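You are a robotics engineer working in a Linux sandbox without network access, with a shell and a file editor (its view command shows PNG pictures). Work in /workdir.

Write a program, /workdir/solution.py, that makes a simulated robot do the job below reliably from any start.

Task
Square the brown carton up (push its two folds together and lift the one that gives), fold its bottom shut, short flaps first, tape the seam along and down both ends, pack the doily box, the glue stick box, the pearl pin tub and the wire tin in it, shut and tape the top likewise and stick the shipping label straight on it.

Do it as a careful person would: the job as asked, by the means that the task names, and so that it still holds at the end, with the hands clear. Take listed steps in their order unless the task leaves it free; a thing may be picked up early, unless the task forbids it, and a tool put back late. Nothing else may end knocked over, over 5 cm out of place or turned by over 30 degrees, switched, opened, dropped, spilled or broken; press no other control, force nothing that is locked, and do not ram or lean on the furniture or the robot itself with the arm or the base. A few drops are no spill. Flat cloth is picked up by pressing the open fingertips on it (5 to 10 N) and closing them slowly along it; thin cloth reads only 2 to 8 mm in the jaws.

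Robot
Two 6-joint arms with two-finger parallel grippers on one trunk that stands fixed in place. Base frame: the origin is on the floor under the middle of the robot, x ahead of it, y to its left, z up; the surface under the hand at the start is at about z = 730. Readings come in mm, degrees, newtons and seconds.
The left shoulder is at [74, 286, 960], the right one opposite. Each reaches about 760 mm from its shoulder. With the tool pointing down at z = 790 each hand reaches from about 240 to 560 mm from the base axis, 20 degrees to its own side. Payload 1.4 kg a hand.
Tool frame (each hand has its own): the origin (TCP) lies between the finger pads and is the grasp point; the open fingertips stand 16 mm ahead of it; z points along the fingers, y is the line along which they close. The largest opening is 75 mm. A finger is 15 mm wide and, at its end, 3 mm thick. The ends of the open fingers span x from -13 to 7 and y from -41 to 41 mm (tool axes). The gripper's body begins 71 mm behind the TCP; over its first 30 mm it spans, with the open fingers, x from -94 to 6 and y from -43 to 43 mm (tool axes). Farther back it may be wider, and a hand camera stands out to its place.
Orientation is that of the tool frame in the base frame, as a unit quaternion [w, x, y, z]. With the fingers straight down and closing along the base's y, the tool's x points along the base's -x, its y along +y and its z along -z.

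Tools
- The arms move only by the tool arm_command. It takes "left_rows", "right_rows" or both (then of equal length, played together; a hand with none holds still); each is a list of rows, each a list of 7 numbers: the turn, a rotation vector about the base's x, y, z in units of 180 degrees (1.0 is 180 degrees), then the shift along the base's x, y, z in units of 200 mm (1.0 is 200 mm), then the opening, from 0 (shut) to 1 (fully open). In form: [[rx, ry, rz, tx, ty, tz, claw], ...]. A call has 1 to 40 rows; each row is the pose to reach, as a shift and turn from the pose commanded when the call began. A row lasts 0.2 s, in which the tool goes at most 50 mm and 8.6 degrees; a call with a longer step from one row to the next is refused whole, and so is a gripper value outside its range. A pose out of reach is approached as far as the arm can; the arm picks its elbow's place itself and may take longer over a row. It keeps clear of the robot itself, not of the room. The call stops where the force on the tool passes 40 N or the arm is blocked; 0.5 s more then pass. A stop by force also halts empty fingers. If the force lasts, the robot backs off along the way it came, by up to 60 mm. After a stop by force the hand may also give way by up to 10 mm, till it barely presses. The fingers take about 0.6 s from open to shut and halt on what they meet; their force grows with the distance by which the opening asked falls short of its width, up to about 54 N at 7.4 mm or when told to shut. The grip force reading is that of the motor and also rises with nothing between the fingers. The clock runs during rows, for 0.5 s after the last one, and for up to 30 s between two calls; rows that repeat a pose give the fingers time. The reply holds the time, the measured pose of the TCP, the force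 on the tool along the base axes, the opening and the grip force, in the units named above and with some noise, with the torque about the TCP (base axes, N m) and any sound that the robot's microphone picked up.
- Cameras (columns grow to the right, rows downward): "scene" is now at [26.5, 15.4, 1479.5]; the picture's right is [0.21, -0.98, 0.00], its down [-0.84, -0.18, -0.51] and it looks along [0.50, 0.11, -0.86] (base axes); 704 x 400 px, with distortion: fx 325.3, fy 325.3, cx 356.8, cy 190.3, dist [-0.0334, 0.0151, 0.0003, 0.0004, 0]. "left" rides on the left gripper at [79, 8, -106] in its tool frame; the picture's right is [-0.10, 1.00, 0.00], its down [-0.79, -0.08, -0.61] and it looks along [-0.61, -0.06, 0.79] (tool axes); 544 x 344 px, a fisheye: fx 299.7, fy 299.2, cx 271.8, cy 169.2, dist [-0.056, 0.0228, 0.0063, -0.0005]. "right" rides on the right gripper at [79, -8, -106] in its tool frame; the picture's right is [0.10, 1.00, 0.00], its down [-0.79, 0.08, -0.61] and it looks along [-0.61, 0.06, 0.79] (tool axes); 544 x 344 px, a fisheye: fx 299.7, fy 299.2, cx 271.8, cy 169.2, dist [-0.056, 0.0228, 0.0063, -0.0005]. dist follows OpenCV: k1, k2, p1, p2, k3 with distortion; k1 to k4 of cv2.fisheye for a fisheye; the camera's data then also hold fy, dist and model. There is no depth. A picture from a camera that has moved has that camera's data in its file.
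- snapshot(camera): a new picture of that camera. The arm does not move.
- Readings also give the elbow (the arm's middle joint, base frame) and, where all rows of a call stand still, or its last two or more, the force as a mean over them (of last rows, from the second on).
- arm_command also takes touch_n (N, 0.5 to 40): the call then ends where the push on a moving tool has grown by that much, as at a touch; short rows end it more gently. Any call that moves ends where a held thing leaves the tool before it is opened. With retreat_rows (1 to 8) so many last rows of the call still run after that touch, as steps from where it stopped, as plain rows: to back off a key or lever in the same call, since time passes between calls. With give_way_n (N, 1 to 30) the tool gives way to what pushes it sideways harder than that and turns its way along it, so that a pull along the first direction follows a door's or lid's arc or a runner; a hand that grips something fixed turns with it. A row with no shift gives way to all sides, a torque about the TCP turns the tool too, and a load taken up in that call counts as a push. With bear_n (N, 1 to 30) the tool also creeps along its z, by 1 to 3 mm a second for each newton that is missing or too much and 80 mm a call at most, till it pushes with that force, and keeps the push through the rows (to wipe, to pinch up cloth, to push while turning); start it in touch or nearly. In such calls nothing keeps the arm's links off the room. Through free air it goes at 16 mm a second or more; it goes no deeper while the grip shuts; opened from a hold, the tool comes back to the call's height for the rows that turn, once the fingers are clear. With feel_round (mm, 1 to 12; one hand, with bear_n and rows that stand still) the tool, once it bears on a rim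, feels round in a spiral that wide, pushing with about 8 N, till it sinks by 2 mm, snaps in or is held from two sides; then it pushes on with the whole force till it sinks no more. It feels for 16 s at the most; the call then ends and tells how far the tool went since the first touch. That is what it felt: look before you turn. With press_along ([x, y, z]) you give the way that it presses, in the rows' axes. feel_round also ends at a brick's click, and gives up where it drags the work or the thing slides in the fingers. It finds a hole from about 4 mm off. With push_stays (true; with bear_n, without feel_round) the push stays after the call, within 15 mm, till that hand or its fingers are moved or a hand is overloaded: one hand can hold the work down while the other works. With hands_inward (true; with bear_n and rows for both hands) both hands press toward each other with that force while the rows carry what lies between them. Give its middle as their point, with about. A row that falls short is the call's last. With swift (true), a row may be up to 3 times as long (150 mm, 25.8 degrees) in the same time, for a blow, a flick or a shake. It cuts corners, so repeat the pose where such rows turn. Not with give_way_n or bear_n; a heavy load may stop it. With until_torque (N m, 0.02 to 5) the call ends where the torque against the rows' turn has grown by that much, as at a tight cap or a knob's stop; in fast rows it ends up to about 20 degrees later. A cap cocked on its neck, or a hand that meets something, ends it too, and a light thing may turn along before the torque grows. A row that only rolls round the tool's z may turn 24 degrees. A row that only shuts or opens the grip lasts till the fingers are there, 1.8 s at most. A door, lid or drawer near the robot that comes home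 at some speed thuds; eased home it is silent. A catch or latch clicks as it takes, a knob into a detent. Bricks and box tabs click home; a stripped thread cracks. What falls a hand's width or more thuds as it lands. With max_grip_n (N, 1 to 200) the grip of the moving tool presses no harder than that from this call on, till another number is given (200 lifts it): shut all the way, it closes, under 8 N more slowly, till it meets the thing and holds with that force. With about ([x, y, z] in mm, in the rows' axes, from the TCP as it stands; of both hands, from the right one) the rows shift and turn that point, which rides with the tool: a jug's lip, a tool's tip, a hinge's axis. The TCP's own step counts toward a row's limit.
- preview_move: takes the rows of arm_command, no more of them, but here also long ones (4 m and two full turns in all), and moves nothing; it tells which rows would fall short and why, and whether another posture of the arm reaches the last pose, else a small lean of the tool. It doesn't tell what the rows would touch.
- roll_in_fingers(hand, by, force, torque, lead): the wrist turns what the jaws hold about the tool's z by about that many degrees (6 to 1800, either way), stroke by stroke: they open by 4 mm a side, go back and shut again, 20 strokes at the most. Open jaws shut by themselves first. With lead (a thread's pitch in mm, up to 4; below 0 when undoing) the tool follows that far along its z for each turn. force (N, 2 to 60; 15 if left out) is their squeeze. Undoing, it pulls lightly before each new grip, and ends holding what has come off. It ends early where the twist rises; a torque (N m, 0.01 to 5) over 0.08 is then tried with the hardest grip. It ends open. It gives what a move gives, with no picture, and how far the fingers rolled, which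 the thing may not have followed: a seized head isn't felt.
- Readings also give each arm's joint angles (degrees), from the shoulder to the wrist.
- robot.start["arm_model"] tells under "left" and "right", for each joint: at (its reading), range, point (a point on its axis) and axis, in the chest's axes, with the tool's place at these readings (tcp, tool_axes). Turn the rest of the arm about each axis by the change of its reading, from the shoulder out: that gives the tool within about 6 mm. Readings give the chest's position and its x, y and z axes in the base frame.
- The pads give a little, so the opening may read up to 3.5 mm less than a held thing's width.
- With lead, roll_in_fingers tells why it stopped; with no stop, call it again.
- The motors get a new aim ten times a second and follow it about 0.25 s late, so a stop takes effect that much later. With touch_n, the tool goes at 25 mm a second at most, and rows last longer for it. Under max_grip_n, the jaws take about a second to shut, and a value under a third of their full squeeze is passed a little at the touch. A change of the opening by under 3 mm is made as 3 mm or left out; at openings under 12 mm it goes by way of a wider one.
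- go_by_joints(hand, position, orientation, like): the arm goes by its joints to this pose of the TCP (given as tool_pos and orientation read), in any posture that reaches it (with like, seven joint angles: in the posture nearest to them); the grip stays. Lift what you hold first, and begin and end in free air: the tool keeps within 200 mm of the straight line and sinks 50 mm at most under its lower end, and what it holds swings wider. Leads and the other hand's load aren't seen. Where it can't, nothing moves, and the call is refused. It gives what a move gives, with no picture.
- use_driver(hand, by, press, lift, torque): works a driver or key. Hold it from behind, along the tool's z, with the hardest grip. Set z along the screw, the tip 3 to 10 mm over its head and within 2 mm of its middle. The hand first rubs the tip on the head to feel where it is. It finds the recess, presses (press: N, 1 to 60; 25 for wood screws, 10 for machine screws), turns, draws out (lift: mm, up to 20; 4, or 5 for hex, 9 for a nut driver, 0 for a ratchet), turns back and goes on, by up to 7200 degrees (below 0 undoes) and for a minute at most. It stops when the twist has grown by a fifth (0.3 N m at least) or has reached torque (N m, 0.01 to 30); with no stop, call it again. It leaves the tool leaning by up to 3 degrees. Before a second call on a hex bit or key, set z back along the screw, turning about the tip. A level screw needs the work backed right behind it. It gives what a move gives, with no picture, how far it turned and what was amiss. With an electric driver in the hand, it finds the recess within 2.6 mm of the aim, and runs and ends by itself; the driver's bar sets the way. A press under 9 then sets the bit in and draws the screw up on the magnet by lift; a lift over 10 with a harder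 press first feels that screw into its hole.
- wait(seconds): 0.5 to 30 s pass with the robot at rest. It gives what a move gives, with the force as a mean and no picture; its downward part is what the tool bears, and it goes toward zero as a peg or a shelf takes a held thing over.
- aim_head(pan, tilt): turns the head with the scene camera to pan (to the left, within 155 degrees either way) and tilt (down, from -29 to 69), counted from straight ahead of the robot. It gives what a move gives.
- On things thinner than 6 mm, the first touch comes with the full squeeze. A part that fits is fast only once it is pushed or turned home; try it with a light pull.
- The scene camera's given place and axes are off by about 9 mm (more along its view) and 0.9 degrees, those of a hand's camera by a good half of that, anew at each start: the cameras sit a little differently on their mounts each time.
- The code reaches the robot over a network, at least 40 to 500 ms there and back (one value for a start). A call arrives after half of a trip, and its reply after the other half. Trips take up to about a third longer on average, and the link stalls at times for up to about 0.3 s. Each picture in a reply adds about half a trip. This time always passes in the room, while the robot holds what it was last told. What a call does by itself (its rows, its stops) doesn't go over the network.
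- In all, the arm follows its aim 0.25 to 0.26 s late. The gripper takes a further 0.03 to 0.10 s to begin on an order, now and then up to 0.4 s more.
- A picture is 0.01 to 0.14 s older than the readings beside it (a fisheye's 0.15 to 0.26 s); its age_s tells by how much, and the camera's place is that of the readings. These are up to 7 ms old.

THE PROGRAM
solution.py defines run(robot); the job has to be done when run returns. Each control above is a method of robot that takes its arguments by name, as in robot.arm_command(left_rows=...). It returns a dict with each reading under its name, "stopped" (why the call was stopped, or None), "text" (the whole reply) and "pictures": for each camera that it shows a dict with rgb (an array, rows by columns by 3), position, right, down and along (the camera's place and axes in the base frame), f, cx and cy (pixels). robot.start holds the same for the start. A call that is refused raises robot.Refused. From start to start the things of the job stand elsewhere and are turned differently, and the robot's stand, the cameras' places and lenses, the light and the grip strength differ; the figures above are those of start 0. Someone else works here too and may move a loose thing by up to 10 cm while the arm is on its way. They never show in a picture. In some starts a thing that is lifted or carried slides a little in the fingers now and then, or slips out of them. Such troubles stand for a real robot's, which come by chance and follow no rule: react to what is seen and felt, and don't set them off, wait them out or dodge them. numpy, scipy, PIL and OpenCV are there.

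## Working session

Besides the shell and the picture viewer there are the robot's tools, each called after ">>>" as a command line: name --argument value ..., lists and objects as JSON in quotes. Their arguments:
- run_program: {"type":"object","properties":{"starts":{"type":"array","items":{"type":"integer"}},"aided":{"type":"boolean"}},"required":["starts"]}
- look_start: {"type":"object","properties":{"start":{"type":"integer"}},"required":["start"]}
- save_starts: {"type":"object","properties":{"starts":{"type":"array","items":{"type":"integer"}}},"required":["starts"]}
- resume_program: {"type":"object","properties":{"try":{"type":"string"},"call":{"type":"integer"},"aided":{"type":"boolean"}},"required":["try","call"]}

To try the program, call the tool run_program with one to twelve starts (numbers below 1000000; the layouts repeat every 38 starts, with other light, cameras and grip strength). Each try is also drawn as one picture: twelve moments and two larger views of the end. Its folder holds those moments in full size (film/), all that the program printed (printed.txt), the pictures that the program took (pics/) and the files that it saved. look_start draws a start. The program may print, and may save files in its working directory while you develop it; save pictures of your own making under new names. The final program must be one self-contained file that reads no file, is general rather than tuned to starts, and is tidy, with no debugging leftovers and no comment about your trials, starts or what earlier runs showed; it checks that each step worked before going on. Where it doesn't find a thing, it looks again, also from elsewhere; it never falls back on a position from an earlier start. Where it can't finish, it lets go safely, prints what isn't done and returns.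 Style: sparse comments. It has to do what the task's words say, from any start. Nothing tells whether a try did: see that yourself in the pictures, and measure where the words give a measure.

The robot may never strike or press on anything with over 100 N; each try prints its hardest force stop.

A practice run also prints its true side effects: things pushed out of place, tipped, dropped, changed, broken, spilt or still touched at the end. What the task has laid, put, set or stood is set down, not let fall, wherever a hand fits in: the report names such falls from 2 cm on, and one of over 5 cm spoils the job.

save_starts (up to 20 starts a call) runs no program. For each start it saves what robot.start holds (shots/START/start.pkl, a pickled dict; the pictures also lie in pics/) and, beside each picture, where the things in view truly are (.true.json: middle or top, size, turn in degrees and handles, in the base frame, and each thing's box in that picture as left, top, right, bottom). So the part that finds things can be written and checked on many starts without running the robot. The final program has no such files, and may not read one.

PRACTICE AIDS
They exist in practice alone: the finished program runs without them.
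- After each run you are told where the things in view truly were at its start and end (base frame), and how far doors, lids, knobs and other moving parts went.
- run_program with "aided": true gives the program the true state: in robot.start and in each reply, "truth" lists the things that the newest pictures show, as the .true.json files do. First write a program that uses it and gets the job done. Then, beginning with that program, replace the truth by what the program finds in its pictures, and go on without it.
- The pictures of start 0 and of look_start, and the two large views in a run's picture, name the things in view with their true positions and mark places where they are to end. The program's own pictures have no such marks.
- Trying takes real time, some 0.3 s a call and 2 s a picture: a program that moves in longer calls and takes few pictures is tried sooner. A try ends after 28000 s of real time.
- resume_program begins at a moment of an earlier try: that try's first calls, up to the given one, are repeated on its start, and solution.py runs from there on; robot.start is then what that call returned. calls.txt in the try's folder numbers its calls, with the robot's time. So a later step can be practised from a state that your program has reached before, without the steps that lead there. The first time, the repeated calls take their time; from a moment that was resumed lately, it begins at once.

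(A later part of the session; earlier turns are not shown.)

```bash
cd /workdir/dev; cat tape.py pack.py main.py
```

```text
from job import *

# In the gun's frame, whose origin is its middle at the handle's height.
ROLLER, ROLL, GUN_CENTRE = vec(140.5, -49.5, 0), vec(36.5, 10, 0), vec(20, -5, 0)
FRONT_GRIP, BACK_GRIP = (vec(-60, -17, 1), down(0, 25)), (vec(-50, -17, 2), down(180, -20))
HANDLE, GUN_WEIGHT = 29.0, 4.3


def gun_grip(gun, grip):
    """The right hand's pose on the gun, which lies at this place."""
    T = turn(Z, gun[1])
    return gun[0] + Z * HANDLE + T @ grip[0], T @ grip[1]


def seam_share(view, c, yaw, level):
    """How much of the seam shows tape."""
    right, _, area = view.inside('tape', c + block(0, 0, 190, 20, level + 2, level + 2) @ turn(Z, yaw).T)
    return right / area


def leg_share(view, c, yaw, level, side):
    """How much of the lane down an end wall has a stronger colour than the card beside it."""
    def warmth(*across):
        pts = [[(side * (LENGTH / 2 + BOARD), y, level - depth) for y in across] for depth in range(8, 34, 3)]
        px = view.cam.project(c + np.array(pts) @ turn(Z, yaw).T)
        return np.median(map_coordinates(view.cam.warmth, px.T[::-1], order=1), 0)

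    return np.mean(warmth(*range(-12, 13, 3)) > 1.12 * np.median(warmth(*range(-60, -39, 3))))


class Taper(Hands):
    hold = None  # the tool's pose in the gun's frame while the gun is in the hand

    def parking(self):
        """A place near the gun's own where the wrist can take it from either end."""
        eyes, kin = self.eyes, self.rig.kin['right']
        c, yaw = eyes.places[GUN]
        avoid = np.vstack([turning_zone(), eyes.blocks(GUN, CARTON, FLAT, *SIZE)])
        items = [footprint(prisms(name, *eyes.places[name])) for name in SIZE]
        inside = room_in(eyes.extent)
        spots = []
        for way in (64, 72, 56):
            for x in range(-80, 161, 20):
                for y in range(-120, 61, 20):
                    roll = c + turn(Z, yaw) @ ROLL + vec(x, y, 0)
                    park = roll - turn(Z, way) @ ROLL, way
                    body = prisms(GUN, *park)
                    if inside[cells(roll)] > 48 and gaps(footprint(body), avoid).min() > 14:
                        spots.append((math.hypot(x, y) + abs(way - 64) * 2 + 70 * sum(gaps(p, body).min() < 18 for p in items), park))
        for _, park in sorted(spots, key=lambda s: s[0]):
            poses = [(p + Z * up, R) for p, R in (gun_grip(park, FRONT_GRIP), gun_grip(park, BACK_GRIP)) for up in (0, 80, 150)]
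            if min(kin.margin(*pose) for pose in poses) > 7:
                return park
        raise Stuck('there is no room to turn the tape gun round')

    def take_gun(self, grip):
        rig, eyes = self.rig, self.eyes
        p, R = gun_grip(eyes.places[GUN], grip)
        rig.follow({'right': [(*rig.eased('right', p + Z * 150, R, 6), 70), (p + Z * 55, R)]}, step=45, spin=8)
        c, yaw = gun = eyes.confirm('right', GUN)
        p, R = gun_grip(gun, grip)
        rig.move('right', p + rig.lag('right') * [1, 1, 0], R, 55, step=5, touch_n=15)
        if rig.pose('right')[0][2] > p[2] + 8:
            raise Upset("the hand met something over the gun's handle")
        p, R = rig.pose('right')
        rig.grip('right', 0)
        if not 12 < rig.opening('right') < 30:
            raise Upset("the gun's handle isn't in the fingers")
        p, R = rig.pose('right')
        T = turn(Z, bearing(R[:, 1]) - bearing(grip[1][:, 1]))
        at = T.T @ (p - c - Z * HANDLE)
        self.hold = vec(at[0], grip[0][1], at[2]), T.T @ R
        rig.kin['right'].load = GUN_WEIGHT, self.hold[1].T @ (GUN_CENTRE - self.hold[0])
        rig.move('right', p + Z * 70, R, step=15, carrying=True)

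    def lay_gun(self, gun):
        rig = self.rig
        p, R = gun_grip(gun, self.hold)
        rig.move('right', p + Z * 70, R, carrying=True)
        rig.move('right', p + Z * 22, step=15, carrying=True)
        p = p + rig.lag('right') * [1, 1, 0]
        rig.move('right', p, step=5, touch_n=15)
        self.let_go()
        self.eyes.places[GUN] = gun

    def let_go(self):
        rig = self.rig
        self.hold = None
        rig.kin['right'].load = 0.0, 0 * Z
        rig.move('right', *rig.pose('right'))
        rig.grip('right', 55)
        rig.rise('right', 90, step=20)

    def tape(self, c, yaw, level, flaps):
        """Runs the gun up the right wall, along the seam and down the left wall, while the left hand holds the carton."""
        rig = self.rig
        u, v = axes(yaw)
        top = c + Z * (level + BOARD / 2)
        end = LENGTH / 2 + BOARD + 13
        low = -55 if level == TALL else -45

        def gun(along, up, tilt, force=0 * Z):
            x = -tilted(Z, -u, tilt)
            G = np.column_stack([x, cross(-v, x), -v])
            at = top + u * along + Z * up
            return self.press('right', at + G @ (self.hold[0] - ROLLER), G @ self.hold[1], force, at)

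        def across(up, force=0 * Z):
            R, tip = down(yaw, 42), top - u * 65 + Z * up
            return *self.press('left', tip - R[:, 2] * 16 - R[:, 0] * 7, R, force, tip), 56

        def beside(up, force=0 * Z):
            R, tip = down(yaw, 44, -35), top - u * 55 + v * 58 + Z * up
            return *self.press('left', tip - R[:, 2] * 16, R, force, tip), 0

        def draw(holder, *way):
            rig.follow({'right': [gun(*w) for w in way],
                        'left': [holder(rest, -Z * 14 - 0.8 * u * np.dot(w[3], u)) for w in way]}, step=7, carrying=True)

        rig.shift('right', Z * 70, carrying=True)
        rig.follow({'left': [across(130)]}, step=40)
        self.eyes.expect(lambda *at: upright(*at, level, flaps), c, yaw, 90)
        rig.follow({'left': [across(60)]}, step=40)
        rig.follow({'left': [across(up, -Z * f) for up, f in ((35, 2), (15, 10), (9, 14))]}, step=8)
        rest = 9 + self.bear('left', 20)
        rig.follow({'right': [gun(end + 70, 60, -5), gun(end + 35, low, -10)]}, carrying=True)
        draw(across, (end + 12, low, -10, 0 * Z), (end, low, -10, -u * 6))
        draw(across, (end, -15, -10, -u * 6), (end, -5, -8, -u * 2), (end - 2, 8, -3, 0 * Z), (end - 10, 18, 3, 0 * Z), (end - 24, 18, 8, 0 * Z))
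        draw(across, (end - 26, 13, 10, -Z * 6), (15, 13, 10, -Z * 6))
        p, R = across(50)[:2]
        rig.follow({'left': [across(0), across(25), (p - u * 30 + v * 30, R), beside(45)]}, step=14)
        rig.follow({'left': [beside(12), beside(7, -Z * 14)]}, step=8)
        rest = 7 + self.bear('left', 16)
        draw(beside, (-50, 13, 22, -Z * 6), (-85, 13, 32, -Z * 6))
        p, R = rig.pose('right')
        low += (sunk := np.clip((p + R @ self.hold[1].T @ (ROLLER - self.hold[0]) - top)[2] - 11, -8, 8))
        draw(beside, (-96, 13, 38, -Z * 2), (-end, 12, 45, 0 * Z), (-end - 8, -2, 51, 0 * Z), (-end - 6, sunk - 21, 55, 0 * Z))
        draw(beside, (-end, sunk - 21, 55, u * 5))
        draw(beside, (-end, low, 55, u * 5))
        # Tilting the gun back brings its blade onto the tape.
        for tilt in (48, 42, 36, 30):
            draw(beside, (-end, low, tilt, u * 4))
        draw(beside, (-end - 25, low, 30, 0 * Z))
        rig.follow({'left': [beside(0), beside(40), rig.eased('left', beside(70)[0] + v * 70 - u * 20, beside(70)[1]), HOME['left']]})
        rig.follow({'right': [gun(-end - 25, 40, 20), gun(0, 70, 10), gun(200, 70, 0)]}, carrying=True)

    def taped(self, c, yaw, level):
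        """The shares of the seam and of the lanes down the left and the right wall that show tape."""
        shares = [seam_share(self.eyes.look(), c, yaw, level)]
        for h, along, across, way in (('left', -188, 0, 0), ('right', 170, -40, 140)):
            p = c + turn(Z, yaw) @ vec(along, across, level + 35)
            self.rig.follow({h: [(*self.rig.eased(h, p + Z * up, down(yaw + way, 15)), 75) for up in (60, 0)]}, step=45, spin=8)
            shares.append(leg_share(self.eyes.view(h), c, yaw, level, SIDE[h]))
            self.home(h)
        return shares
from tape import *

HAND_FOR = {DOILIES: 'left', GLUE: 'left', TUB: 'right', TIN: 'right'}
# In the carton: the middle along and across, the height of the bed, and the hand's pitch and roll.
BED = {GLUE: (-22, 37, FLOOR, -3, 18), DOILIES: (-30, -20, FLOOR, -3, -8),
       TIN: (-62, -16, FLOOR + 32, -4, -3), TUB: (-4, -16, FLOOR + 32, -2, -3)}
OFF_CENTRE = {GLUE: 17, DOILIES: 25, TUB: 0, TIN: 0}
GRIP_HEIGHT = {GLUE: 23, DOILIES: 30, TUB: 29, TIN: 24}
UPRIGHT, ANY_PITCH = (-3, 2, 7), (-25, -15, -3, *range(5, 51, 5), 53, 56, 58)


def wide(name):
    return min(75, SIZE[name][1] + 22)


class Packer(Hands):
    held = None  # the item in a hand: its name, and its middle and axes in the tool's frame

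    def grasps(self, name, c, yaw, pitches, blocks):
        """The hand's poses for taking an item at this place among these prisms, the best first."""
        kin = self.rig.kin[HAND_FOR[name]]
        ahead = bearing(c - kin.base)
        found = []
        for way, pitch in product(ahead + np.arange(-90, 91, 15) if name in ROUND else (yaw, yaw + 180), pitches):
            R = down(way, pitch)
            for short in (2, 7, 12, 16) if pitch > 15 else (-OFF_CENTRE[name],):
                p = c - heading(way) * short + Z * max(GRIP_HEIGHT[name], pitch - 31)
                margin = kin.margin(p, R)
                if margin > 5 and kin.margin(p + Z * 45, R) > 2:
                    room = min(clearance(p + Z * up, R, wide(name), blocks) for up in (0, 45))
                    if room > 3:
                        found.append((min(margin, 18) + 2 * min(room, 14) - abs(pitch + 3) / 2 - abs(wrap(way - ahead)) / 30
                                      - 2.5 * max(0, short - 2), p, R))
                    break
        return [g[1:] for g in sorted(found, key=lambda g: -g[0])]

    def take(self, name, p, R):
        rig, h = self.rig, HAND_FOR[name]
        c, yaw = self.eyes.places[name]
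        high = Z * max(170, self.eyes.blocks(POSTER)[:, 6].max() + 20)
        rig.follow({h: [(*rig.eased(h, p + high, R), 75), rig.eased(h, p + Z * 90, R, 6), (p + Z * 45, R)]}, step=40, spin=8)
        seen, turned = self.eyes.confirm(h, name, np.interp(-R[2, 2], (0.6, 0.9), (0.3, 0.75)))
        T = turn(Z, 0 if name in ROUND else turned - yaw)
        p, R = seen + T @ (p - c), T @ R
        aim = p + rig.lag(h) * [1, 1, 0]
        if not rig.follow({h: [(aim + Z * 35, R, wide(name)), (aim, R)]}, step=5, touch_n=12):
            rig.settle(h, p, step=4, touch_n=12)
        if rig.pose(h)[0][2] > p[2] + 7:
            raise Upset(f'the hand met something over the {name}')
        rig.grip(h, 0, 7)
        rig.grip(h, 0, 18)
        if not -8 < rig.opening(h) - SIZE[name][1] < 4:
            raise Upset(f"the {name} isn't in the fingers")
        p, R = rig.pose(h)
        self.eyes.places[name] = seen, bearing(R[:, 1]) - 90
        self.held = name, R.T @ (seen + Z * SIZE[name][2] / 2 - p) * [1, 0, 1], R.T @ turn(Z, self.eyes.places[name][1])
        rig.move(h, p + Z * 25, R, step=12, carrying=True)

    def holding(self, c, yaw):
        """The hand's pose with the held item standing at this place."""
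        name, middle, frame_in_hand = self.held
        R = turn(Z, yaw) @ frame_in_hand.T
        return c + Z * SIZE[name][2] / 2 - R @ middle, R

    def headroom(self, goal):
        """The least height at which the held item gets to a pose of the hand, or None."""
        name, middle, frame_in_hand = self.held
        h = HAND_FOR[name]
        blocks = self.eyes.blocks(name)
        base = block(0, 0, *SIZE[name][:2], *[-SIZE[name][2] / 2] * 2) @ frame_in_hand.T + middle
        start = self.rig.aim[h][0] - Z * 25, self.rig.aim[h][1]
        for up in (25, 50, 75, 95):
            way = [(p + Z * up, R) for p, R in (blend(start, goal, t) for t in np.linspace(0, 1, 9))]
            if all(self.rig.kin[h].margin(p, R) > 1 and clearance(p, R, SIZE[name][1], blocks) > 3
                   and gaps(p + base @ R.T, blocks).min() > 6 for p, R in way):
                return up
        return None

    def spot(self, room, later):
        """A place (c, yaw, height on the way) for the held item, where it can best be taken from among the later prisms."""
        name = self.held[0]
        kin, blocks = self.rig.kin[HAND_FOR[name]], self.eyes.blocks(name)
        here, spots = self.eyes.places[name][0], []
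        for c in GRID[::4, ::4][room[::4, ::4] > SIZE[name][1] / 2 + 10]:
            reach = np.linalg.norm((c - kin.base)[:2])
            for aside in (0, -30, 30, -60, 60) if 230 < reach < 660 else ():
                yaw = bearing(c - kin.base) + aside
                free = room[cells(footprint(prisms(name, c, yaw), 30))].min()
                if free > 8:
                    spots.append((np.linalg.norm(c - here) / 5 + 2 * max(0, reach - 500) + 2 * max(0, 290 - c[0])
                                  + 2 * max(0, 32 - free) + abs(aside) / 4, c, yaw))
        usable = []
        for _, c, yaw in sorted(spots, key=lambda s: s[0])[:800]:
            p, R = self.holding(c, yaw)
            if kin.margin(p, R) > 6 and clearance(p, R, wide(name), blocks) > 5 and (up := self.headroom((p, R))):
                usable.append((c, yaw, up))
                if self.grasps(name, c, yaw, UPRIGHT, later):
                    return usable[-1]
                if len(usable) > 40:
                    break
        return usable[0] if usable else None

    def set_down(self, c, yaw, up):
        rig, name = self.rig, self.held[0]
        h = HAND_FOR[name]
        p, R = self.holding(c, yaw)
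        rig.follow({h: [(rig.aim[h][0] + Z * (up - 25), rig.aim[h][1]), (p + Z * up, R), (p + Z * 15, R)]}, step=25, carrying=True)
        rig.move(h, p - Z * 3, step=4, touch_n=6)
        rig.grip(h, wide(name))
        self.held = None
        self.eyes.places[name] = c, yaw
        rig.rise(h, 120)

    def relocate(self, name, avoid, later):
        """Moves an item to bare table outside the prisms to avoid; returns whether it could."""
        eyes = self.eyes
        eyes.survey([name])
        c, yaw = eyes.places[name]
        own = gaps(GRID, prisms(name, c, yaw)) < 32
        room = room_in((eyes.bare | own & eyes.extent) & (gaps(GRID, np.vstack([avoid, eyes.blocks(name)])) > 10))
        ways = self.grasps(name, c, yaw, ANY_PITCH, eyes.blocks(name))
        if not ways:
            return False
        self.take(name, *ways[0])
        spot = self.spot(room, later)
        self.set_down(*spot or (*eyes.places[name], 25))
        self.home(HAND_FOR[name])
        return spot is not None

    def stow(self, c, yaw, check):
        """Lowers the held item into the open carton."""
        rig = self.rig
        name, middle, frame_in_hand = self.held
        h = HAND_FOR[name]
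        u, v = axes(yaw)
        along, across, bed, pitch, roll = BED[name]
        R = turn(u, roll) @ down(yaw, pitch)
        low = np.abs((R @ frame_in_hand)[2]) @ vec(*SIZE[name]) / 2
        p = c + u * along + v * across + Z * (bed + low) - R @ middle

        def over(height):
            aside = v * across * np.interp(height, (0, 20, 130), (0, -0.1, -0.9))
< truncated lines 298-335 >
...key=lambda pitch: min(rig.kin['left'].margin(*self.pinch(c + Z * 75, yaw + 90, pitch)), 8))
        p, R = self.pinch(c + Z * 75, yaw + 90, pitch)
        ahead = heading(yaw + 130)
        rig.follow({'left': [(*rig.eased('left', p - ahead * 70 + Z * 90, R), 50), (p - ahead * 50 + Z * 20, R)]}, step=40, spin=8)
        c, yaw = eyes.confirm('left', LABEL, 0.4)
        p, R = self.pinch(c + Z * 75, yaw + 90, pitch)
        rig.move('left', p - ahead * 25 + Z * 5, R, 26, step=8)
        rig.move('left', p + rig.lag('left'), step=5, touch_n=10)
        rig.grip('left', 0)
        u, T = heading(yaw + 90), turn(Z, yaw + 90)
        p, R = rig.pose('left')
        hold = T.T @ (p - c - Z * 75) * [1, 1, 0] + Z * 13 * math.cos(math.radians(pitch)), T.T @ R
        rig.follow({'left': [(p + Z * up - u * back, R) for up, back in ((8, 20), (28, 60), (110, 70))]}, step=8)
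        return hold

    def lay_label(self, c, yaw, hold):
        """Lays the held label on the carton's top, far end first, and pins it with the right hand."""
        rig = self.rig
        u, v = axes(yaw)
        T = turn(Z, yaw)
        middle = c - v * 22 + Z * (LOW + BOARD / 2)
        p, R = middle + T @ hold[0] + Z * 7 - u * 10 - v * 4, T @ hold[1]
        upright_hand = down(yaw + 90, 12, 12)

        def finger(along, across, up, force=0):
            tip = middle + u * along + v * across + Z * up
            return *self.press('right', tip - upright_hand[:, 2] * 16, upright_hand, -Z * force, tip), 0

        rig.follow({'left': [rig.eased('left', p + Z * 125 + u * 20, R, 6), (p + Z * 80 + u * 20, R)]}, step=25)
        rig.follow({'left': [(p + Z * up + u * ahead, R) for up, ahead in ((60, 14), (40, 8), (20, 2), (2, 0))]}, step=8)
        rig.follow({'right': [finger(60, -20, 110), finger(28, 0, 25)]}, step=40)
        rig.move('right', *finger(28, 0, 4, 5), step=6)
        self.bear('right', 8)
        back = -heading(yaw + 40)
        rig.follow({'left': [(p + Z * 5, R, 12)] * 2})
        rig.follow({'left': [(p + back * away + Z * up, R) for away, up in ((15, 6), (40, 8), (70, 50))]}, step=6)

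        def holder(up, force=0):
            R, tip = down(yaw, 32, -40), middle - u * 80 + v * 75 + Z * up
            return *self.press('left', tip - R[:, 2] * 16, R, -Z * force, tip), 0

        rig.follow({'left': [(p + back * 60 + v * 90 + Z * 90, R), holder(70), holder(15)]})
        rig.move('left', *holder(6, 12), step=6)
        self.bear('left', 12)
        level = np.dot(rig.pose('right')[0] + upright_hand[:, 2] * 16 - middle, Z)
        path = []
        for across in (0, -15, 15, -30, 30):
            for along in (52, -52):
                path += [finger(0, across, level + 8), finger(0, across, level, 5), finger(along, across, level, 5),
                         finger(along, across, level + 8)]
        rig.follow({'right': [finger(28, 0, level + 8), *path, finger(0, 0, 50)]}, step=14)
        rig.follow({'left': [holder(40)]})

    def label_seen(self, c, yaw):
        """The label on the carton's top: its turn against the carton and the share of it that is seen."""
        view = self.eyes.look()

        def model(x):
            return [('paper', c + (block(0, 0, 114, 76, 0, 0) @ turn(Z, x[2]).T + vec(*x[:2], LOW + 3)) @ turn(Z, yaw).T)]

        x = view.match(model, [(0, -22, 0)], (8, 8, 5))
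        right, _, area = view.cover(model(x))
        return x[2], right / area
from pack import *


class Job(Folder, Taper, Packer, Labeller):
    def __init__(self, rig):
        super().__init__(rig, Eyes(rig))
        self.carton = None  # its place and skew when last seen
        self.gun_home = self.gun_park = None

    def attempt(self, step, *args, times=4):
        """Runs a step again, from a fresh look, as often as it is upset."""
        for _ in range(times):
            try:
                return step(*args)
            except Upset as upset:
                reason = str(upset)
                self.withdraw()
        raise Stuck(reason)

    def withdraw(self):
        """Puts down what is held, frees the fingers and brings both hands home."""
        rig = self.rig
        for _ in range(3):
            try:
                if self.held and rig.opening(HAND_FOR[self.held[0]]) > 20:
                    h, (c, way) = HAND_FOR[self.held[0]], self.eyes.places[self.held[0]]
                    p, R = self.holding(c, way)
                    rig.follow({h: [rig.eased(h, p + Z * max(25, rig.aim[h][0][2] - p[2]), R), (p + Z * 25, R)]})
                    self.set_down(c, way, 25)
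                self.held = None
                if self.hold and rig.opening('right') > 10:
                    rig.rise('right', 80)
                    self.park_gun()
                self.hold, rig.kin['right'].load = None, (0.0, 0 * Z)
                rig.follow({h: [(*rig.pose(h), min(75, rig.opening(h) + 12))] * 2 for h in HANDS}, max_grip_n=200)
                rig.follow({h: [(rig.aim[h][0] + Z * 30 - rig.aim[h][1][:, 2] * 25, rig.aim[h][1])] if rig.aim[h][0][2] < 990
                            else [rig.aim[h]] for h in HANDS}, step=12)
                return self.home()
            except Upset:
                continue

    def fitted(self, shape, view, loose=()):
        """A shape of the carton fitted to the picture, near its last place or else wherever there is card."""
        eyes = self.eyes
        found = eyes.carton(shape, [self.carton], loose, view)
        if found[4] < 0.6:
            c, yaw, skew = self.carton
            middle = corners(shape(*self.carton, *[loose][:len(loose) > 0])).mean(0)
            blobs = [at for at, _ in view.blobs('card', middle[2] - TABLE, 1500) if eyes.on_table(at)]
            for at in blobs:
                guesses = [(c + (at - middle) * [1, 1, 0], yaw + more, skew) for more in (-30, 0, 30)]
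                found = max(found, eyes.carton(shape, guesses, loose, view), key=lambda fit: fit[4])
        return found

    def see(self, shape, loose=()):
        """Looks whether the carton has this shape, and keeps its place if so."""
        found = self.fitted(shape, self.eyes.look(), loose)
        if found[4] < 0.45:
            return None
        self.carton = found[:3]
        return found

    def standing(self, level, flaps, goal=None):
        """Where the upright carton is; it is brought to the goal first if it stands far from that."""
        for _ in range(3):
            found = self.see(lambda c, yaw, skew, flaps: upright(c, yaw, skew, level, flaps), flaps)
            if not found:
                raise Stuck("the carton doesn't stand as it should")
            c, yaw, skew = self.carton
            self.eyes.places[CARTON] = c, yaw
            if goal is None or (apart((c, yaw), (goal, YAW)) < (vec(15, 6) if goal is FINISH else vec(26, 9))).all():
                return found
            self.slide(c, yaw, goal, level - 40, lambda: self.eyes.expect(lambda *at: upright(*at, level, flaps), c, yaw, skew))
            self.carton = goal, YAW, skew
            self.home()
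        raise Upset("the carton can't be brought to its place")

    def at_packing(self, name):
        """The prisms that will stand about when this item is packed."""
        gone = list(BED)[:list(BED).index(name) + 1]
        gun = prisms(GUN, *self.gun_park or self.gun_home)
        return np.vstack([self.eyes.blocks(*gone, GUN, FLAT, CARTON), gun, prisms(CARTON, PACKING, YAW)])

    def make_way(self, zone, gather=False):
        """Moves the items out of the zone; with gather, also those that couldn't be taken from straight above."""
        eyes = self.eyes
        eyes.survey(SIZE)
        for last in (False, True):
            for name in sorted(SIZE, key=lambda name: eyes.places[name][0][0]):
                inside = gaps(footprint(prisms(name, *eyes.places[name])), zone).min() < 10
                if inside or gather and not self.grasps(name, *eyes.places[name], UPRIGHT, self.at_packing(name)):
                    if not self.relocate(name, zone, self.at_packing(name)) and inside and last:
                        raise Stuck(f"the {name} can't be moved out of the way")

    def get_ready(self):
        eyes = self.eyes
        self.home()
        eyes.survey([FLAT])
        eyes.calibrate()
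        eyes.survey([FLAT, GUN, LABEL, POSTER, *SIZE])
        self.gun_home = eyes.places[GUN]
        self.carton = *eyes.places[FLAT], 2.0

    def squaring_place(self):
        """Near the usual one, with room for the hands beside what must stay where it is."""
        fixed = footprint(self.eyes.blocks(FLAT, *SIZE))
        spots = [(SQUARING[0] + vec(x, y, 0), SQUARING[1] + more) for x in (0, -12, 12) for y in range(0, 121, 10) for more in (0, -6, 6)]
        return max(spots, key=lambda at: 4 * min(gaps(fixed, squaring_zone(*at, 58)).min(), 14) - np.dot(apart(at, SQUARING), (0.3, 1)))

    def square(self):
        eyes = self.eyes
        for _ in range(5):
            if not self.see(lying):
                raise Stuck("the carton doesn't lie as it should")
            c, yaw, skew = self.carton
            eyes.places[FLAT] = c, yaw
            if skew > 55:
                return
            goal = self.squaring_place()
            way = [prisms(FLAT, c + (goal[0] - c) * t, yaw + (goal[1] - yaw) * t) for t in (0.25, 0.5, 0.75)]
            self.make_way(np.vstack([*way, squaring_zone(*goal, 35), turning_zone()]))
            if (apart((c, yaw), goal) < vec(16, 6)).all():
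                self.square_up(c, yaw)
                self.carton = c, yaw, 80.0
            else:
                self.slide_flat(c, yaw, *goal)
                self.carton = *goal, 2.0
            self.home()
        raise Stuck("the carton can't be squared up")

    def stand(self):
        self.eyes.places.pop(FLAT, None)
        if self.see(lying):
            c, yaw, skew = self.carton
            self.stand_up(c, yaw, TALL, BENCH, lambda: self.eyes.expect(lying, c, yaw, skew))
            self.home()
        self.carton = BENCH, YAW, 85.0
        self.standing(TALL, OPEN)

    def shut_flaps(self, level, goal):
        self.shut(*self.standing(level, OPEN, goal)[:3], level)
        self.home()
        self.carton = *self.carton[:2], 90.0
        self.standing(level, SPRUNG)

    def turn_gun(self):
        """The gun is used with the hand the other way round, which the wrist only reaches once it is turned."""
        self.eyes.survey([GUN])
        self.gun_park = self.parking()
        self.make_way(np.vstack([prisms(GUN, *self.gun_park), turning_zone()]), gather=True)
        self.take_gun(FRONT_GRIP)
        self.lay_gun(self.gun_park)
        self.home()

    def park_gun(self):
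        p, R = gun_grip(self.gun_park, self.hold)
        self.rig.move('right', *self.rig.eased('right', p + Z * 200, R, 6), carrying=True)
        self.lay_gun(self.gun_park)

    def tape_seam(self, level, goal):
        c, yaw, _, flaps, _ = self.standing(level, SPRUNG, goal)
        self.eyes.find(GUN)
        self.take_gun(BACK_GRIP)
        self.tape(c, yaw, level, flaps)
        self.home('left')
        self.park_gun()
        self.home()
        if min(self.taped(*self.standing(level, SHUT)[:2], level)) < 0.75:
            raise Upset("the tape doesn't run along the whole seam and down both ends")

    def turn_over(self):
        eyes = self.eyes

        def on_end(*at):
            return upright(*at, TALL, SHUT)

        for _ in range(10):
            view = eyes.look()
            (c, yaw, skew, _, agreement), shape = max(((self.fitted(shape, view), shape) for shape in (on_end, tipped)),
                                                      key=lambda fit: fit[0][4])
            if agreement < 0.45:
                raise Stuck("the carton doesn't stand as it should")
            self.carton = c, yaw, skew
            if shape is on_end and seam_share(view, c, yaw, TALL) < 0.5:
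                return
            check = partial(eyes.expect, shape, c, yaw, skew)
            due, height = (BENCH, 105) if shape is on_end else (HALFWAY, 73)
            if (apart((c, yaw), (due, YAW)) > vec(26, 9)).any():
                self.slide(c, yaw, due, height, check)
            elif shape is on_end:
                self.tip(c, yaw, check)
                due = HALFWAY
            else:
                self.stand_up(c, yaw, LOW, PACKING, check)
                due = PACKING
            self.carton = due, YAW, 90.0
            self.home()
        raise Stuck("the carton can't be turned over")

    def pack(self, name):
        eyes = self.eyes
        c, yaw, skew = self.standing(LOW, OPEN, PACKING)[:3]
        for _ in range(3):
            eyes.survey([name])
            if ways := self.grasps(name, *eyes.places[name], UPRIGHT, eyes.blocks(name)):
                break
            self.relocate(name, prisms(CARTON, c, yaw), eyes.blocks(name))
        else:
            raise Stuck(f"the {name} can't be taken from above")
        self.take(name, *ways[0])
        self.stow(c, yaw, lambda: eyes.expect(lambda *at: upright(*at, LOW, OPEN), c, yaw, skew))
        packed = self.packed(name, c, yaw)
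        self.home()
        if not packed:
            raise Upset(f"the {name} isn't in the carton")
        del eyes.places[name]

    def return_gun(self):
        self.eyes.find(GUN)
        self.take_gun(FRONT_GRIP)
        self.lay_gun(self.gun_home)
        self.home()
        if (apart(self.eyes.find(GUN), self.gun_home) > vec(25, 12)).any():
            raise Upset("the tape gun isn't back at its place")

    def label(self):
        c, yaw = self.standing(LOW, SHUT, FINISH)[:2]
        self.eyes.find(LABEL)
        self.lay_label(c, yaw, self.take_label())
        self.home()
        self.label_seen(*self.standing(LOW, SHUT)[:2])

    def steps(self):
        return [('finding the things', self.get_ready),
                ('squaring the carton up', self.square),
                ('standing the carton up', self.stand),
                ('folding the bottom shut', self.shut_flaps, TALL, BENCH),
                ('getting the tape gun ready', self.turn_gun),
                ('taping the bottom', self.tape_seam, TALL, BENCH),
                ('turning the carton over', self.turn_over),
                *((f'packing the {name}', self.pack, name) for name in BED),
                ('folding the top shut', self.shut_flaps, LOW, FINISH),
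                ('taping the top', self.tape_seam, LOW, FINISH),
                ('putting the tape gun back', self.return_gun),
                ('sticking the label on', self.label)]


def run(robot):
    job = Job(Rig(robot))
    steps = job.steps()
    for k, (_, *step) in enumerate(steps):
        try:
            job.attempt(*step)
        except (Stuck, robot.Refused) as reason:
            job.withdraw()
            print(f'Stopped: {reason}. Not done:', ', '.join(step[0] for step in steps[k:]))
            return
    print('The carton is packed, taped and labelled.')
```

```bash
cd /workdir/dev; sed -n 125,190p pack.py; cat dbg.py; cat lg.sh see.py
```

```text
        spot = self.spot(room, later)
        self.set_down(*spot or (*eyes.places[name], 25))
        self.home(HAND_FOR[name])
        return spot is not None

    def stow(self, c, yaw, check):
        """Lowers the held item into the open carton."""
        rig = self.rig
        name, middle, frame_in_hand = self.held
        h = HAND_FOR[name]
        u, v = axes(yaw)
        along, across, bed, pitch, roll = BED[name]
        R = turn(u, roll) @ down(yaw, pitch)
        low = np.abs((R @ frame_in_hand)[2]) @ vec(*SIZE[name]) / 2
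        p = c + u * along + v * across + Z * (bed + low) - R @ middle

        def over(height):
            aside = v * across * np.interp(height, (0, 20, 130), (0, -0.1, -0.9))
            lean = turn(u, roll * np.interp(height, (35, 130), (1, 0)))
            return rig.eased(h, p + Z * height + aside, lean @ down(yaw, pitch * np.interp(height, (45, 100), (1, 0))), 6)

        top = 190 - bed
        rig.follow({h: [rig.eased(h, rig.aim[h][0] * [1, 1, 0] + Z * (p[2] + top + 10), rig.aim[h][1]), over(top)]}, carrying=True)
        check()
        rig.follow({h: [over(height) for height in (150, 130, 100, 70, 45)]}, step=14, carrying=True)
        p = p + rig.lag(h) * [0.7, 0.7, 0]
        rig.follow({h: [over(height) for height in (25, 12, -4)]}, step=5, touch_n=8)
        if rig.pose(h)[0][2] > p[2] + 14:
            rig.follow({h: [over(height) for height in (45, 70, 100, 130, top)]}, step=20, carrying=True)
            raise Upset(f'the {name} caught on something in the carton')
        rig.grip(h, SIZE[name][1] + 8)
        self.held = None
        rig.follow({h: [over(height) for height in (20, 45, 70, 100, 130, top)]}, step=20)

    def packed(self, name, c, yaw):
        """Whether the hand's camera shows the item in the carton."""
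        rig, h = self.rig, HAND_FOR[name]
        rig.move(h, *rig.eased(h, c + Z * 215 - heading(yaw) * 40, down(yaw), 6), 75, step=40)
        view = self.eyes.view(h)
        inside = c + block(0, 0, LENGTH, WIDTH, FLOOR, SHORT_HEIGHT) @ turn(Z, yaw).T
        colour, pts = PARTS[name][0]
        return view.inside(colour, inside)[0] > 0.15 * view.inside(colour, c + pts)[2]


class Labeller(Hands):
    def pinch(self, centre, way, pitch):
        """The left hand's pose, jaws above each other, on the near end of a label that points this way."""
        u, v = axes(way)
        R = down(way + 40, pitch) @ turn(Z, 90)
        return centre - u * 44 - v * 15 - R[:, 2] * 13, R

    def take_label(self):
        """Returns the hand's pitch, and its pose in the label's frame."""
        rig, eyes = self.rig, self.eyes
        c, yaw = eyes.places[LABEL]
        pitch = max(range(64, 50, -3), key=lambda pitch: min(rig.kin['left'].margin(*self.pinch(c + Z * 75, yaw + 90, pitch)), 8))
        p, R = self.pinch(c + Z * 75, yaw + 90, pitch)
        ahead = heading(yaw + 130)
        rig.follow({'left': [(*rig.eased('left', p - ahead * 70 + Z * 90, R), 50), (p - ahead * 50 + Z * 20, R)]}, step=40, spin=8)
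        c, yaw = eyes.confirm('left', LABEL, 0.4)
        p, R = self.pinch(c + Z * 75, yaw + 90, pitch)
        rig.move('left', p - ahead * 25 + Z * 5, R, 26, step=8)
        rig.move('left', p + rig.lag('left'), step=5, touch_n=10)
        rig.grip('left', 0)
        u, T = heading(yaw + 90), turn(Z, yaw + 90)
        p, R = rig.pose('left')
from main import *
import pickle, os, json, glob, sys, time, traceback, inspect
np.set_printoptions(precision=1, suppress=True, linewidth=200)
TRUTH_NAME={DOILIES:DOILIES,GLUE:GLUE,TUB:TUB,TIN:TIN,GUN:'teal tape gun',LABEL:LABEL,FLAT:'brown carton'}
class Halt(Exception): pass
LOG=[]
def log(*a,show=False):
    line=' '.join(str(x) for x in a); LOG.append(line)
    if show: print(line)
def where():
    f=[x for x in inspect.stack(0) if x.filename.endswith(('job.py','tape.py','pack.py','main.py','eyes.py'))]
    return '<'.join(f'{x.function}:{x.lineno}' for x in f[:2])
class Spy:
    """Wraps the robot: logs each call, keeps truth."""
    def __init__(s, robot):
        s.r=robot; s.start=robot.start; s.Refused=robot.Refused; s.n=0; s.truth={}; s.fresh=set(); s.time=0; s.peak=0
        s._t(robot.start)
    def _t(s,r):
        if r.get('pictures'): s.fresh={t['name'] for t in r.get('truth',[]) or []}
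        for t in r.get('truth',[]) or []: s.truth[t['name']]=t
    def __getattr__(s,name):
        f=getattr(s.r,name)
        def g(**k):
            r=f(**k); s.n+=1; s._t(r); s.time=r.get('time',s.time)
            if r.get('heard'): log(f'  #{s.n} HEARD',r['heard'],where(),show=not set(map(str,np.ravel(r['heard'])))<={'rip','snap'} and 'thud' in str(r['heard']))
            if name not in('snapshot','preview_move','aim_head'):
                hs=[h for h in HANDS if h+'_rows' in k or k.get('hand')==h]
                o={a:b for a,b in k.items() if not a.endswith('_rows') and a not in ('like','position','orientation','hand')}
                line=f'  #{s.n} {where()} {o if o else ""} '
                for h in hs or HANDS:
                    line+=f"{h[0].upper()} {np.array(r[h+'_tool_pos'])} F{np.array(r[h+'_ft_force'])} o{r[h+'_opening']} "
                known=('left_','right_','chest','head','time','text','truth','pictures','stopped','heard')
                ex={a:b for a,b in r.items() if not a.startswith(known) and 'joints allow' not in a}
                bad=any('out of reach' in a or 'leant' in a for a in r) or bool(r['stopped'] and 'as much as was asked' not in r['stopped'])
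                log(line, (r['stopped'] or '').replace('; the commanded pose now lies on the row\'s line, as far along as the tool got',' [line]').replace('the force on the tool changed by as much as was asked','touch'), ex or '',show=bad)
            return r
        return g
def load_cam(path):
    d=json.load(open(path+'.json')); d['rgb']=cv2.imread(path+'.png')[...,::-1]
    return Camera(d,os.path.basename(path).split('_')[1])
def rectify(cam,z,x0,x1,y0,y1,s=2.0,grid=50):
    xs=np.arange(x1,x0,-1/s); ys=np.arange(y1,y0,-1/s)
    P=np.stack([*np.meshgrid(xs,ys,indexing='ij'),np.full((len(xs),len(ys)),z)],-1)
    px=cam.project(P).astype(np.float32)
    im=cv2.remap(np.ascontiguousarray(cam.rgb[...,::-1]),px[...,0],px[...,1],cv2.INTER_CUBIC)
    if grid:
        ov=im.copy()
        for x in np.arange(math.ceil(x0/grid)*grid,x1,grid):
            r=int((x1-x)*s); cv2.line(ov,(0,r),(im.shape[1],r),(255,255,255),1); cv2.putText(im,str(int(x)),(0,r-2),0,0.4,(0,0,255),1); cv2.putText(ov,str(int(x)),(0,r-2),0,0.4,(0,0,255),1)
        for y in np.arange(math.ceil(y0/grid)*grid,y1,grid):
            c=int((y1-y)*s); cv2.line(ov,(c,0),(c,im.shape[0]),(255,255,255),1); cv2.putText(im,str(int(y)),(c+1,10),0,0.4,(0,0,255),1); cv2.putText(ov,str(int(y)),(c+1,10),0,0.4,(0,0,255),1)
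        im=cv2.addWeighted(im,0.6,ov,0.4,0)
    return im
def tile(ims,c):
    H=max(i.shape[0] for i in ims); W=max(i.shape[1] for i in ims); rows=(len(ims)+c-1)//c
    m=np.zeros((rows*H,c*W,3),np.uint8)
    for k,i in enumerate(ims): m[k//c*H:k//c*H+i.shape[0],k%c*W:k%c*W+i.shape[1]]=i
    return m
def carton_state(T):
    o=[]; c=T.get('brown carton')
    if c: o.append(f"c{[round(x) for x in c['centre']]} y{c['yaw']:.0f} t{c['tilt']}")
    for n,t in sorted(T.items()):
        if 'now' in t and abs(t['now'])>1.5 and 'back wall' not in n and 'right wall' not in n: o.append(''.join(w[0] for w in n.split()[2:])+f"={t['now']:.0f}")
    return ' '.join(o)
def true_carton(T):
    """place as the shapes count it"""
    t=T['brown carton']; skew=T.get('brown carton left wall',{}).get('now',2.0); c=vec(*t['centre'][:2],730); z=t['centre'][2]; yaw=t['yaw']
    if z<745 and t['tilt'] is not None and 'brown carton left top flap' in T and 'brown carton right top flap' in T and skew<20:
        yaw=bearing(np.subtract(T['brown carton right top flap']['centre'],T['brown carton left top flap']['centre']))
    if z<745 or z>865: return c,yaw,skew
    if z<800: return c-heading(yaw+180-skew)*71.75,yaw,180-skew
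    return c+heading(yaw+skew)*71.75,yaw,skew
def offline_kin(s=2):
    st=pickle.load(open(f'/workdir/shots/{s}/start.pkl','rb'))
    return {h:Kinematics(st['arm_model'][h],np.array(st['chest position'])) for h in HANDS}
def hand_points(jaws=75):
    g=jaws/2; P=[]
    for s in(-1,1):
        for x,z,t in((7,16,3),(-8,16,3),(-29,-5,10),(-50,-27,16),(-72,-36,19),(-94,-45,23),(-94,-60,23),(7,-60,23),(7,-48,23),(7,-16,13)):
            P+=[(x,s*g,z),(x,s*(g+t),z)]
        P+=[(x,s*43,z) for x in(-94,-44,6) for z in(-60,-82)]
        P+=[(95,s*20,-119),(79,s*20,-103),(79,s*20,-135),(40,0,-117)]
    P+=[(-44+30*math.cos(a),30*math.sin(a),z) for a in np.arange(0,6.2,.785) for z in(-120,-165,-210)]
    return np.array(P,float)
def plate_clear(p,R,jaws=75):
    P=p+hand_points(jaws)@R.T
    return np.maximum(P[:,0]-160,P[:,2]-862).min()
def arm_spheres(kin,p,R,jaws):
    q,P=kin.solve(p,R)
    if q is None: return None
    _,_,ax,_=kin.forward(q); s,el,j4,w=P; d=unit(w-j4); n=ax[1]; a5=np.cross(d,n)
    L=lambda a,b,k: [a+(b-a)*t for t in np.linspace(0,1,k)]
    o=[(c,33.3) for c in L(w+a5*68+d*5.6,w+d*5.6,3)]+[(c,36) for c in L(j4,el,14)]+[(c,40) for c in L(el,s,10)]+[(el+unit(np.cross(j4-el,n))*25,85)]+[(j4+n*s*12+a5*3.6,43.3) for s in(-1,1)]
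    o+=[(c,24) for c in L(w,p+R@vec(-44,0,-100),4)]+[(p+R@vec(a,s*40,-69),5) for a in np.linspace(-87,-3,4) for s in(-1,0,1)]
    o+=[(c,6) for s in(-1,1) for c in L(p+R@vec(0,s*(jaws/2+2),8),p+R@vec(-15,s*(jaws/2+12),-45),3)+[p+R@vec(-50,s*(jaws/2+12),-40),p+R@vec(-84,s*(jaws/2+12),-50)]]
    o+=[(p+R@vec(79,0,-119),16),(p+R@vec(40,0,-117),10),(p+R@vec(-88,0,-100),10)]
    return np.array([a for a,b in o]),np.array([b for a,b in o])
GUN_SPHERES=np.array([(x,-17,0,17) for x in range(-145,-20,20)]+[(36.5+36*math.cos(a),10+36*math.sin(a),z,17) for a in np.arange(0,6.2,.785) for z in(-12,12)]+[(140.5,-49.5,z,13) for z in(-16,16)]+[(105,-30,z,13) for z in(-16,16)])
def arm_gap(K,left,right,hold=None):
    A=arm_spheres(K['left'],*left);B=arm_spheres(K['right'],*right)
    if A is None or B is None: return -99
    if hold is not None:
        B=np.vstack([B[0],right[0]+(GUN_SPHERES[:,:3]-hold[0])@hold[1]@right[1].T]),np.r_[B[1],GUN_SPHERES[:,3]]
    return (np.linalg.norm(A[0][:,None]-B[0],axis=2)-A[1][:,None]-B[1]).min()

VIEWS={}
def watch(spy):
    """Logs what the eyes find beside the truth."""
    def wrap_(cls,name,after):
        f=getattr(cls,name); f=getattr(f,'plain',f)
        def g(s,*a,**k):
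            t=time.process_time()
            try: r=f(s,*a,**k)
            except (Upset,Stuck) as e:
                after(s,a,e,time.process_time()-t); raise
            after(s,a,r,time.process_time()-t); return r
        g.plain=f; setattr(cls,name,g)
    def err(name,at):
        t=spy.truth.get(TRUTH_NAME.get(name))
        if not t: return ''
        c,yaw=(true_carton(spy.truth)[:2] if name==FLAT else (vec(*t['centre']),t['yaw']))
        return f"err {(at[0]-c)[:2]} {0 if name in ROUND else wrap(at[1]-yaw,180):.1f}"+('' if t['name'] in spy.fresh else ' (old)')+(f" TILT {t['tilt']}" if name!=FLAT and (t['tilt'] or 0)>8 and name!=GUN else '')
    TRACE[:]=[lambda *a: log('  ~',*a)]
    play=getattr(Rig.play,'plain',Rig.play)
    def checked(s,tracks,*a,**k):
        at={h:(*s.aim[h],s.jaws[h]) for h in HANDS}; m=99; gap=pl=999; n=len(next(iter(tracks.values())))
        for i in sorted({*range(0,n,2),n-1}):
            for h,t in tracks.items(): at[h]=t[i]; m=min(m,s.kin[h].margin(*t[i][:2])); pl=min(pl,plate_clear(*t[i]))
            if np.linalg.norm(at['left'][0]-at['right'][0])<450: gap=min(gap,arm_gap(s.kin,at['left'],at['right'],spy.job.hold))
        if m<3 or gap<8 or pl<8: log(f'  ? #{spy.n+1} {where()} margin {m:.0f} gap {gap:.0f} plate {pl:.0f}')
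        return play(s,tracks,*a,**k)
    checked.plain=play; Rig.play=checked
    def snap(s,a,cam,dt): VIEWS[spy.n]=dict(name=cam.name,p=cam.p,R=cam.R,truth={k:v for k,v in spy.truth.items() if k in spy.fresh},where=where(),hands={h:(*s.pose(h),s.opening(h)) for h in HANDS})
    wrap_(Rig,'snap',snap)
    wrap_(View,'locate',lambda s,a,r,dt: log(f'@{spy.n} locate {a[0]} worth {r[0]:.2f} {r[1]}',err(a[0],place(r[1])),f'{dt:.1f}s'))
    wrap_(Eyes,'confirm',lambda s,a,r,dt: log(f'@{spy.n} confirm {a[1]}',r if isinstance(r,Exception) else '',err(a[1],s.places[a[1]])))
    def carton_(s,a,r,dt):
        o=''
        if 'brown carton' in spy.truth:
            c,yaw,sk=true_carton(spy.truth); o=f'err {(r[0]-c)[:2]} {wrap(r[1]-yaw,180):.1f} {r[2]-sk:.1f} | '+carton_state(spy.truth)
        log(f'@{spy.n} carton {r[0][:2]} {r[1]:.1f} skew {r[2]:.1f} {r[3]} agree {r[4]:.2f}',o,f'{dt:.1f}s')
    wrap_(Eyes,'carton',carton_)
    wrap_(Eyes,'expect',lambda s,a,r,dt: log(f'@{spy.n} expect',r if isinstance(r,Exception) else r-vec(*a[1][:2],a[2]),carton_state(spy.truth)))
    wrap_(Eyes,'solve',lambda s,a,r,dt: log(f'@{spy.n} solve',r if isinstance(r,Exception) else f'{r[1]:.2f} {r[0]}',f'{dt:.1f}s'))
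    for cls,name in ((Taper,'taped'),(Packer,'packed'),(Labeller,'label_seen'),(Taper,'parking'),(Packer,'spot'),(Job,'squaring_place')):
        if hasattr(cls,name): wrap_(cls,name,lambda s,a,r,dt,name=name: log(f'@{spy.n} {name}',np.round(r,2).tolist() if name in('taped','label_seen') and not isinstance(r,Exception) else r,f'{dt:.1f}s',show=name in('taped','label_seen')))
    for cls in (Upset,Stuck):
        def init(s,*a,cls=cls): Exception.__init__(s,*a); log(f'!! #{spy.n} {cls.__name__}',*[str(x)[:110] for x in a],where(),show=True)
        cls.__init__=init
def state_line(spy):
    T=spy.truth; o=carton_state(T)
    if 'brown carton' in T:
        c,yaw,_=true_carton(T); u,v=axes(yaw)
        for n in (*SIZE,LABEL):
            t=T.get(n)
            if t and np.linalg.norm(t['centre'][:2]-c[:2])<110: d=t['centre']-c; o+=f" | {n.split()[0]} {d@u:.0f},{d@v:.0f},{d[2]:.0f} y{wrap(t['yaw']-yaw,180):.0f} t{t['tilt']}"
    return o
def save(job,spy,name):
    rig=job.rig; keep=rig.robot,rig.state; rig.robot=None; rig.state={k:v for k,v in rig.state.items() if k!='pictures'}
    pickle.dump(dict(job=job,n=spy.n,truth=spy.truth),open(f'ck_{name}.pkl','wb')); rig.robot,rig.state=keep
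def begin(robot,ck=None):
    spy=Spy(robot); watch(spy)
    if not ck: spy.job=Job(Rig(spy)); return spy,spy.job
    run,name=ck.split('/')
    d=pickle.load(open(run_dir(run)+f'/ck_{name}.pkl','rb'))
    job=spy.job=d['job']; fresh=Job(Rig.__new__(Rig)); job.__dict__={**fresh.__dict__,**job.__dict__}; job.eyes.__dict__={**fresh.eyes.__dict__,**job.eyes.__dict__}; job.rig.robot=spy; job.rig.heard=''
    if 'left_tool_pos' in robot.start: job.rig.state=robot.start
    spy.n=d['n']; spy.truth={**d['truth'],**spy.truth}
    return spy,job
def finish():
    open('log.txt','w').write('\n'.join(LOG)+'\n'); pickle.dump(VIEWS,open('views.pkl','wb')); LOG.clear(); VIEWS.clear()
def debug_run(robot,ck=None,last=99,brief=False):
    spy,job=begin(robot,ck); first=int(ck.split('/')[1]) if ck else 0
    try:
        for k,(name,*step) in enumerate(job.steps()):
            if k<first: continue
            save(job,spy,k)
            log(f'== {k} {name} call {spy.n} t{spy.time:.0f} |',state_line(spy),show=not brief)
            if k>last: break
            job.attempt(*step)
        else: log('== done call',spy.n,f't{spy.time:.0f}',state_line(spy),show=True)
    except Stuck: log('STUCK in',k,name,state_line(spy),show=True)
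    except Exception: log(traceback.format_exc()[-1500:],show=True)
    finally: finish()
def run_dir(run): return sorted(glob.glob(f'/workdir/runs/{run}_*' if '_' not in run else f'/workdir/runs/{run.replace("_","_start")}'))[-1]
def old_cam(run,n):
    d=run_dir(run); V=pickle.load(open(d+'/views.pkl','rb')); rec=V[n]
    files=sorted((f for f in glob.glob(f"{d}/pics/*.png") if not os.path.basename(f).startswith('000')),key=lambda f:int(os.path.basename(f).split('_')[0]))
    cam=load_cam(files[len(files)-len(V)+list(V).index(n)][:-4]); cam.p,cam.R=rec['p'],rec['R']; assert cam.name==rec['name']
    return cam,rec
def old_job(run,k=None):
    d=run_dir(run)
    return pickle.load(open(sorted(glob.glob(d+'/ck_*.pkl'),key=os.path.getmtime)[-1] if k is None else f'{d}/ck_{k}.pkl','rb'))['job']
def old_view(run,n):
    """The View of call n of a run, with its calibrated pose and record."""
    cam,rec=old_cam(run,n); tints=old_job(run).eyes.tints
    return View(cam,tints[cam.name] if cam.name in tints else table_tint([cam])),rec

class DryRobot:
    """Follows each command perfectly."""
    Refused=Halt
class DryRig(Rig):
    def __init__(s,start=2,verbose=1):
        s.kin=offline_kin(start); s.aim=dict(HOME); s.jaws={h:75. for h in HANDS}; s.verbose=verbose; s.worst=[99,999,999]; s.state={}; s.robot=None; s.heard=''; s.job=None
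    def pose(s,h): return s.aim[h]
    def force(s,h): return Z*0
    def opening(s,h): return s.jaws[h]
    def wait(s,t): pass
    def play(s,tracks,**o):
        m={h:99 for h in tracks}; gap=999; pl=999
        for i in range(len(next(iter(tracks.values())))):
            for h,t in tracks.items():
                s.aim[h],s.jaws[h]=t[i][:2],t[i][2]; m[h]=min(m[h],s.kin[h].margin(*t[i][:2])); pl=min(pl,plate_clear(*t[i]))
            gap=min(gap,arm_gap(s.kin,*[(*s.aim[h],s.jaws[h]) for h in HANDS],s.job.hold))
        s.worst=[min(s.worst[0],*m.values()),min(s.worst[1],gap),min(s.worst[2],pl)]
        if s.verbose and (s.verbose>1 or min(m.values())<8 or gap<25 or pl<15):
            print('  ',where(),{h[0]:round(v) for h,v in m.items()},'gap',round(gap),'plate',round(pl))
class DryEyes(Eyes):
    def expect(s,*a,**k): pass
    def confirm(s,h,name,trust=0): return s.places[name]
def dry(start=2,verbose=1,press=False):
    rig=DryRig(start,verbose); job=Job(rig); job.eyes=DryEyes(rig); rig.job=job; job.bear=lambda h,f: 0.0
    if not press: job.press=lambda h,p,R,*a: (p,R)
    return job

def spy_gun(pictures=True):
    """After each stroke with the gun: its true pose in the carton's frame."""
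    follow=getattr(Rig.follow,'plain',Rig.follow)
    def f(s,paths,*a,**k):
        r=follow(s,paths,*a,**k); spy=s.robot; w=where()
        if w.startswith(('draw','tape:')) and 'right' in paths and spy.job.hold:
            cam=s.snap('scene'); T=spy.truth; g=T['teal tape gun']; c,yaw,_=true_carton(T); u,v=axes(yaw)
            top=c+Z*((TALL if T['brown carton']['centre'][2]>820 else LOW)+BOARD/2)
            d=vec(*g['handles'][0])-g['centre']; t=math.degrees(math.atan2(-d@u,d[2]))+math.degrees(math.atan2(17,94))*-1
            x=-tilted(Z,-u,t); y=cross(-v,x); at=g['centre']+x*ROLLER[0]+y*ROLLER[1]-top
            p,R=s.pose('right'); G=R@spy.job.hold[1].T; est=p+G@(ROLLER-spy.job.hold[0])-top
            log(f'  g#{spy.n} {w} true {vec(at@u,at@v,at[2])} tilt {t:.0f} side {math.degrees(math.asin(unit(d)@v)):.0f} | est {vec(est@u,est@v,est[2])} tilt {math.degrees(math.atan2(G[:,0]@u,-G[2,0])):.0f} | F{s.force("right")@np.column_stack([u,v,Z])} {s.heard}',show=True); s.heard=''
        return r
    f.plain=follow; Rig.follow=f
#!/bin/bash
# lg.sh RUN_START from to [pattern] : log lines between call numbers
d=$(ls -d /workdir/runs/${1/_/_start}); awk -v a=$2 -v b=$3 '{ if (match($0,/[#@][0-9]+/)) n=substr($0,RSTART+1,RLENGTH-1)+0; if (n>=a && n<=b) print }' $d/log.txt | grep -E "${4:-.}" | cut -c1-${W:-200}
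"""see.py cols scale RUN:n[:x0,y0,x1,y1] ... ; n = call number, or fK for film picture K"""
from dbg import *
ims=[]; c=int(sys.argv[1]); s=float(sys.argv[2])
for spec in sys.argv[3:]:
    run,ns,*box=spec.split(':')
    for n in ns.split(','):
        im=cv2.imread(sorted(glob.glob(run_dir(run)+'/film/*.png'))[int(n[1:])]) if n[0]=='f' else old_cam(run,int(n))[0].rgb[...,::-1]
        if im.shape[1]==544: im=im[::-1,::-1]
        elif box: x0,y0,x1,y1=map(int,box[0].split(',')); im=im[y0:y1,x0:x1]
        k=s if im.shape[1]!=544 else min(s,1.0)
        im=cv2.resize(np.ascontiguousarray(im),None,fx=k,fy=k,interpolation=cv2.INTER_CUBIC)
        cv2.putText(im,f'{run}:{n}',(3,14),0,0.5,(0,0,255),1); ims.append(im)
m=tile(ims,c); cv2.imwrite('/workdir/tmp/a.png',m); print(m.shape)
```

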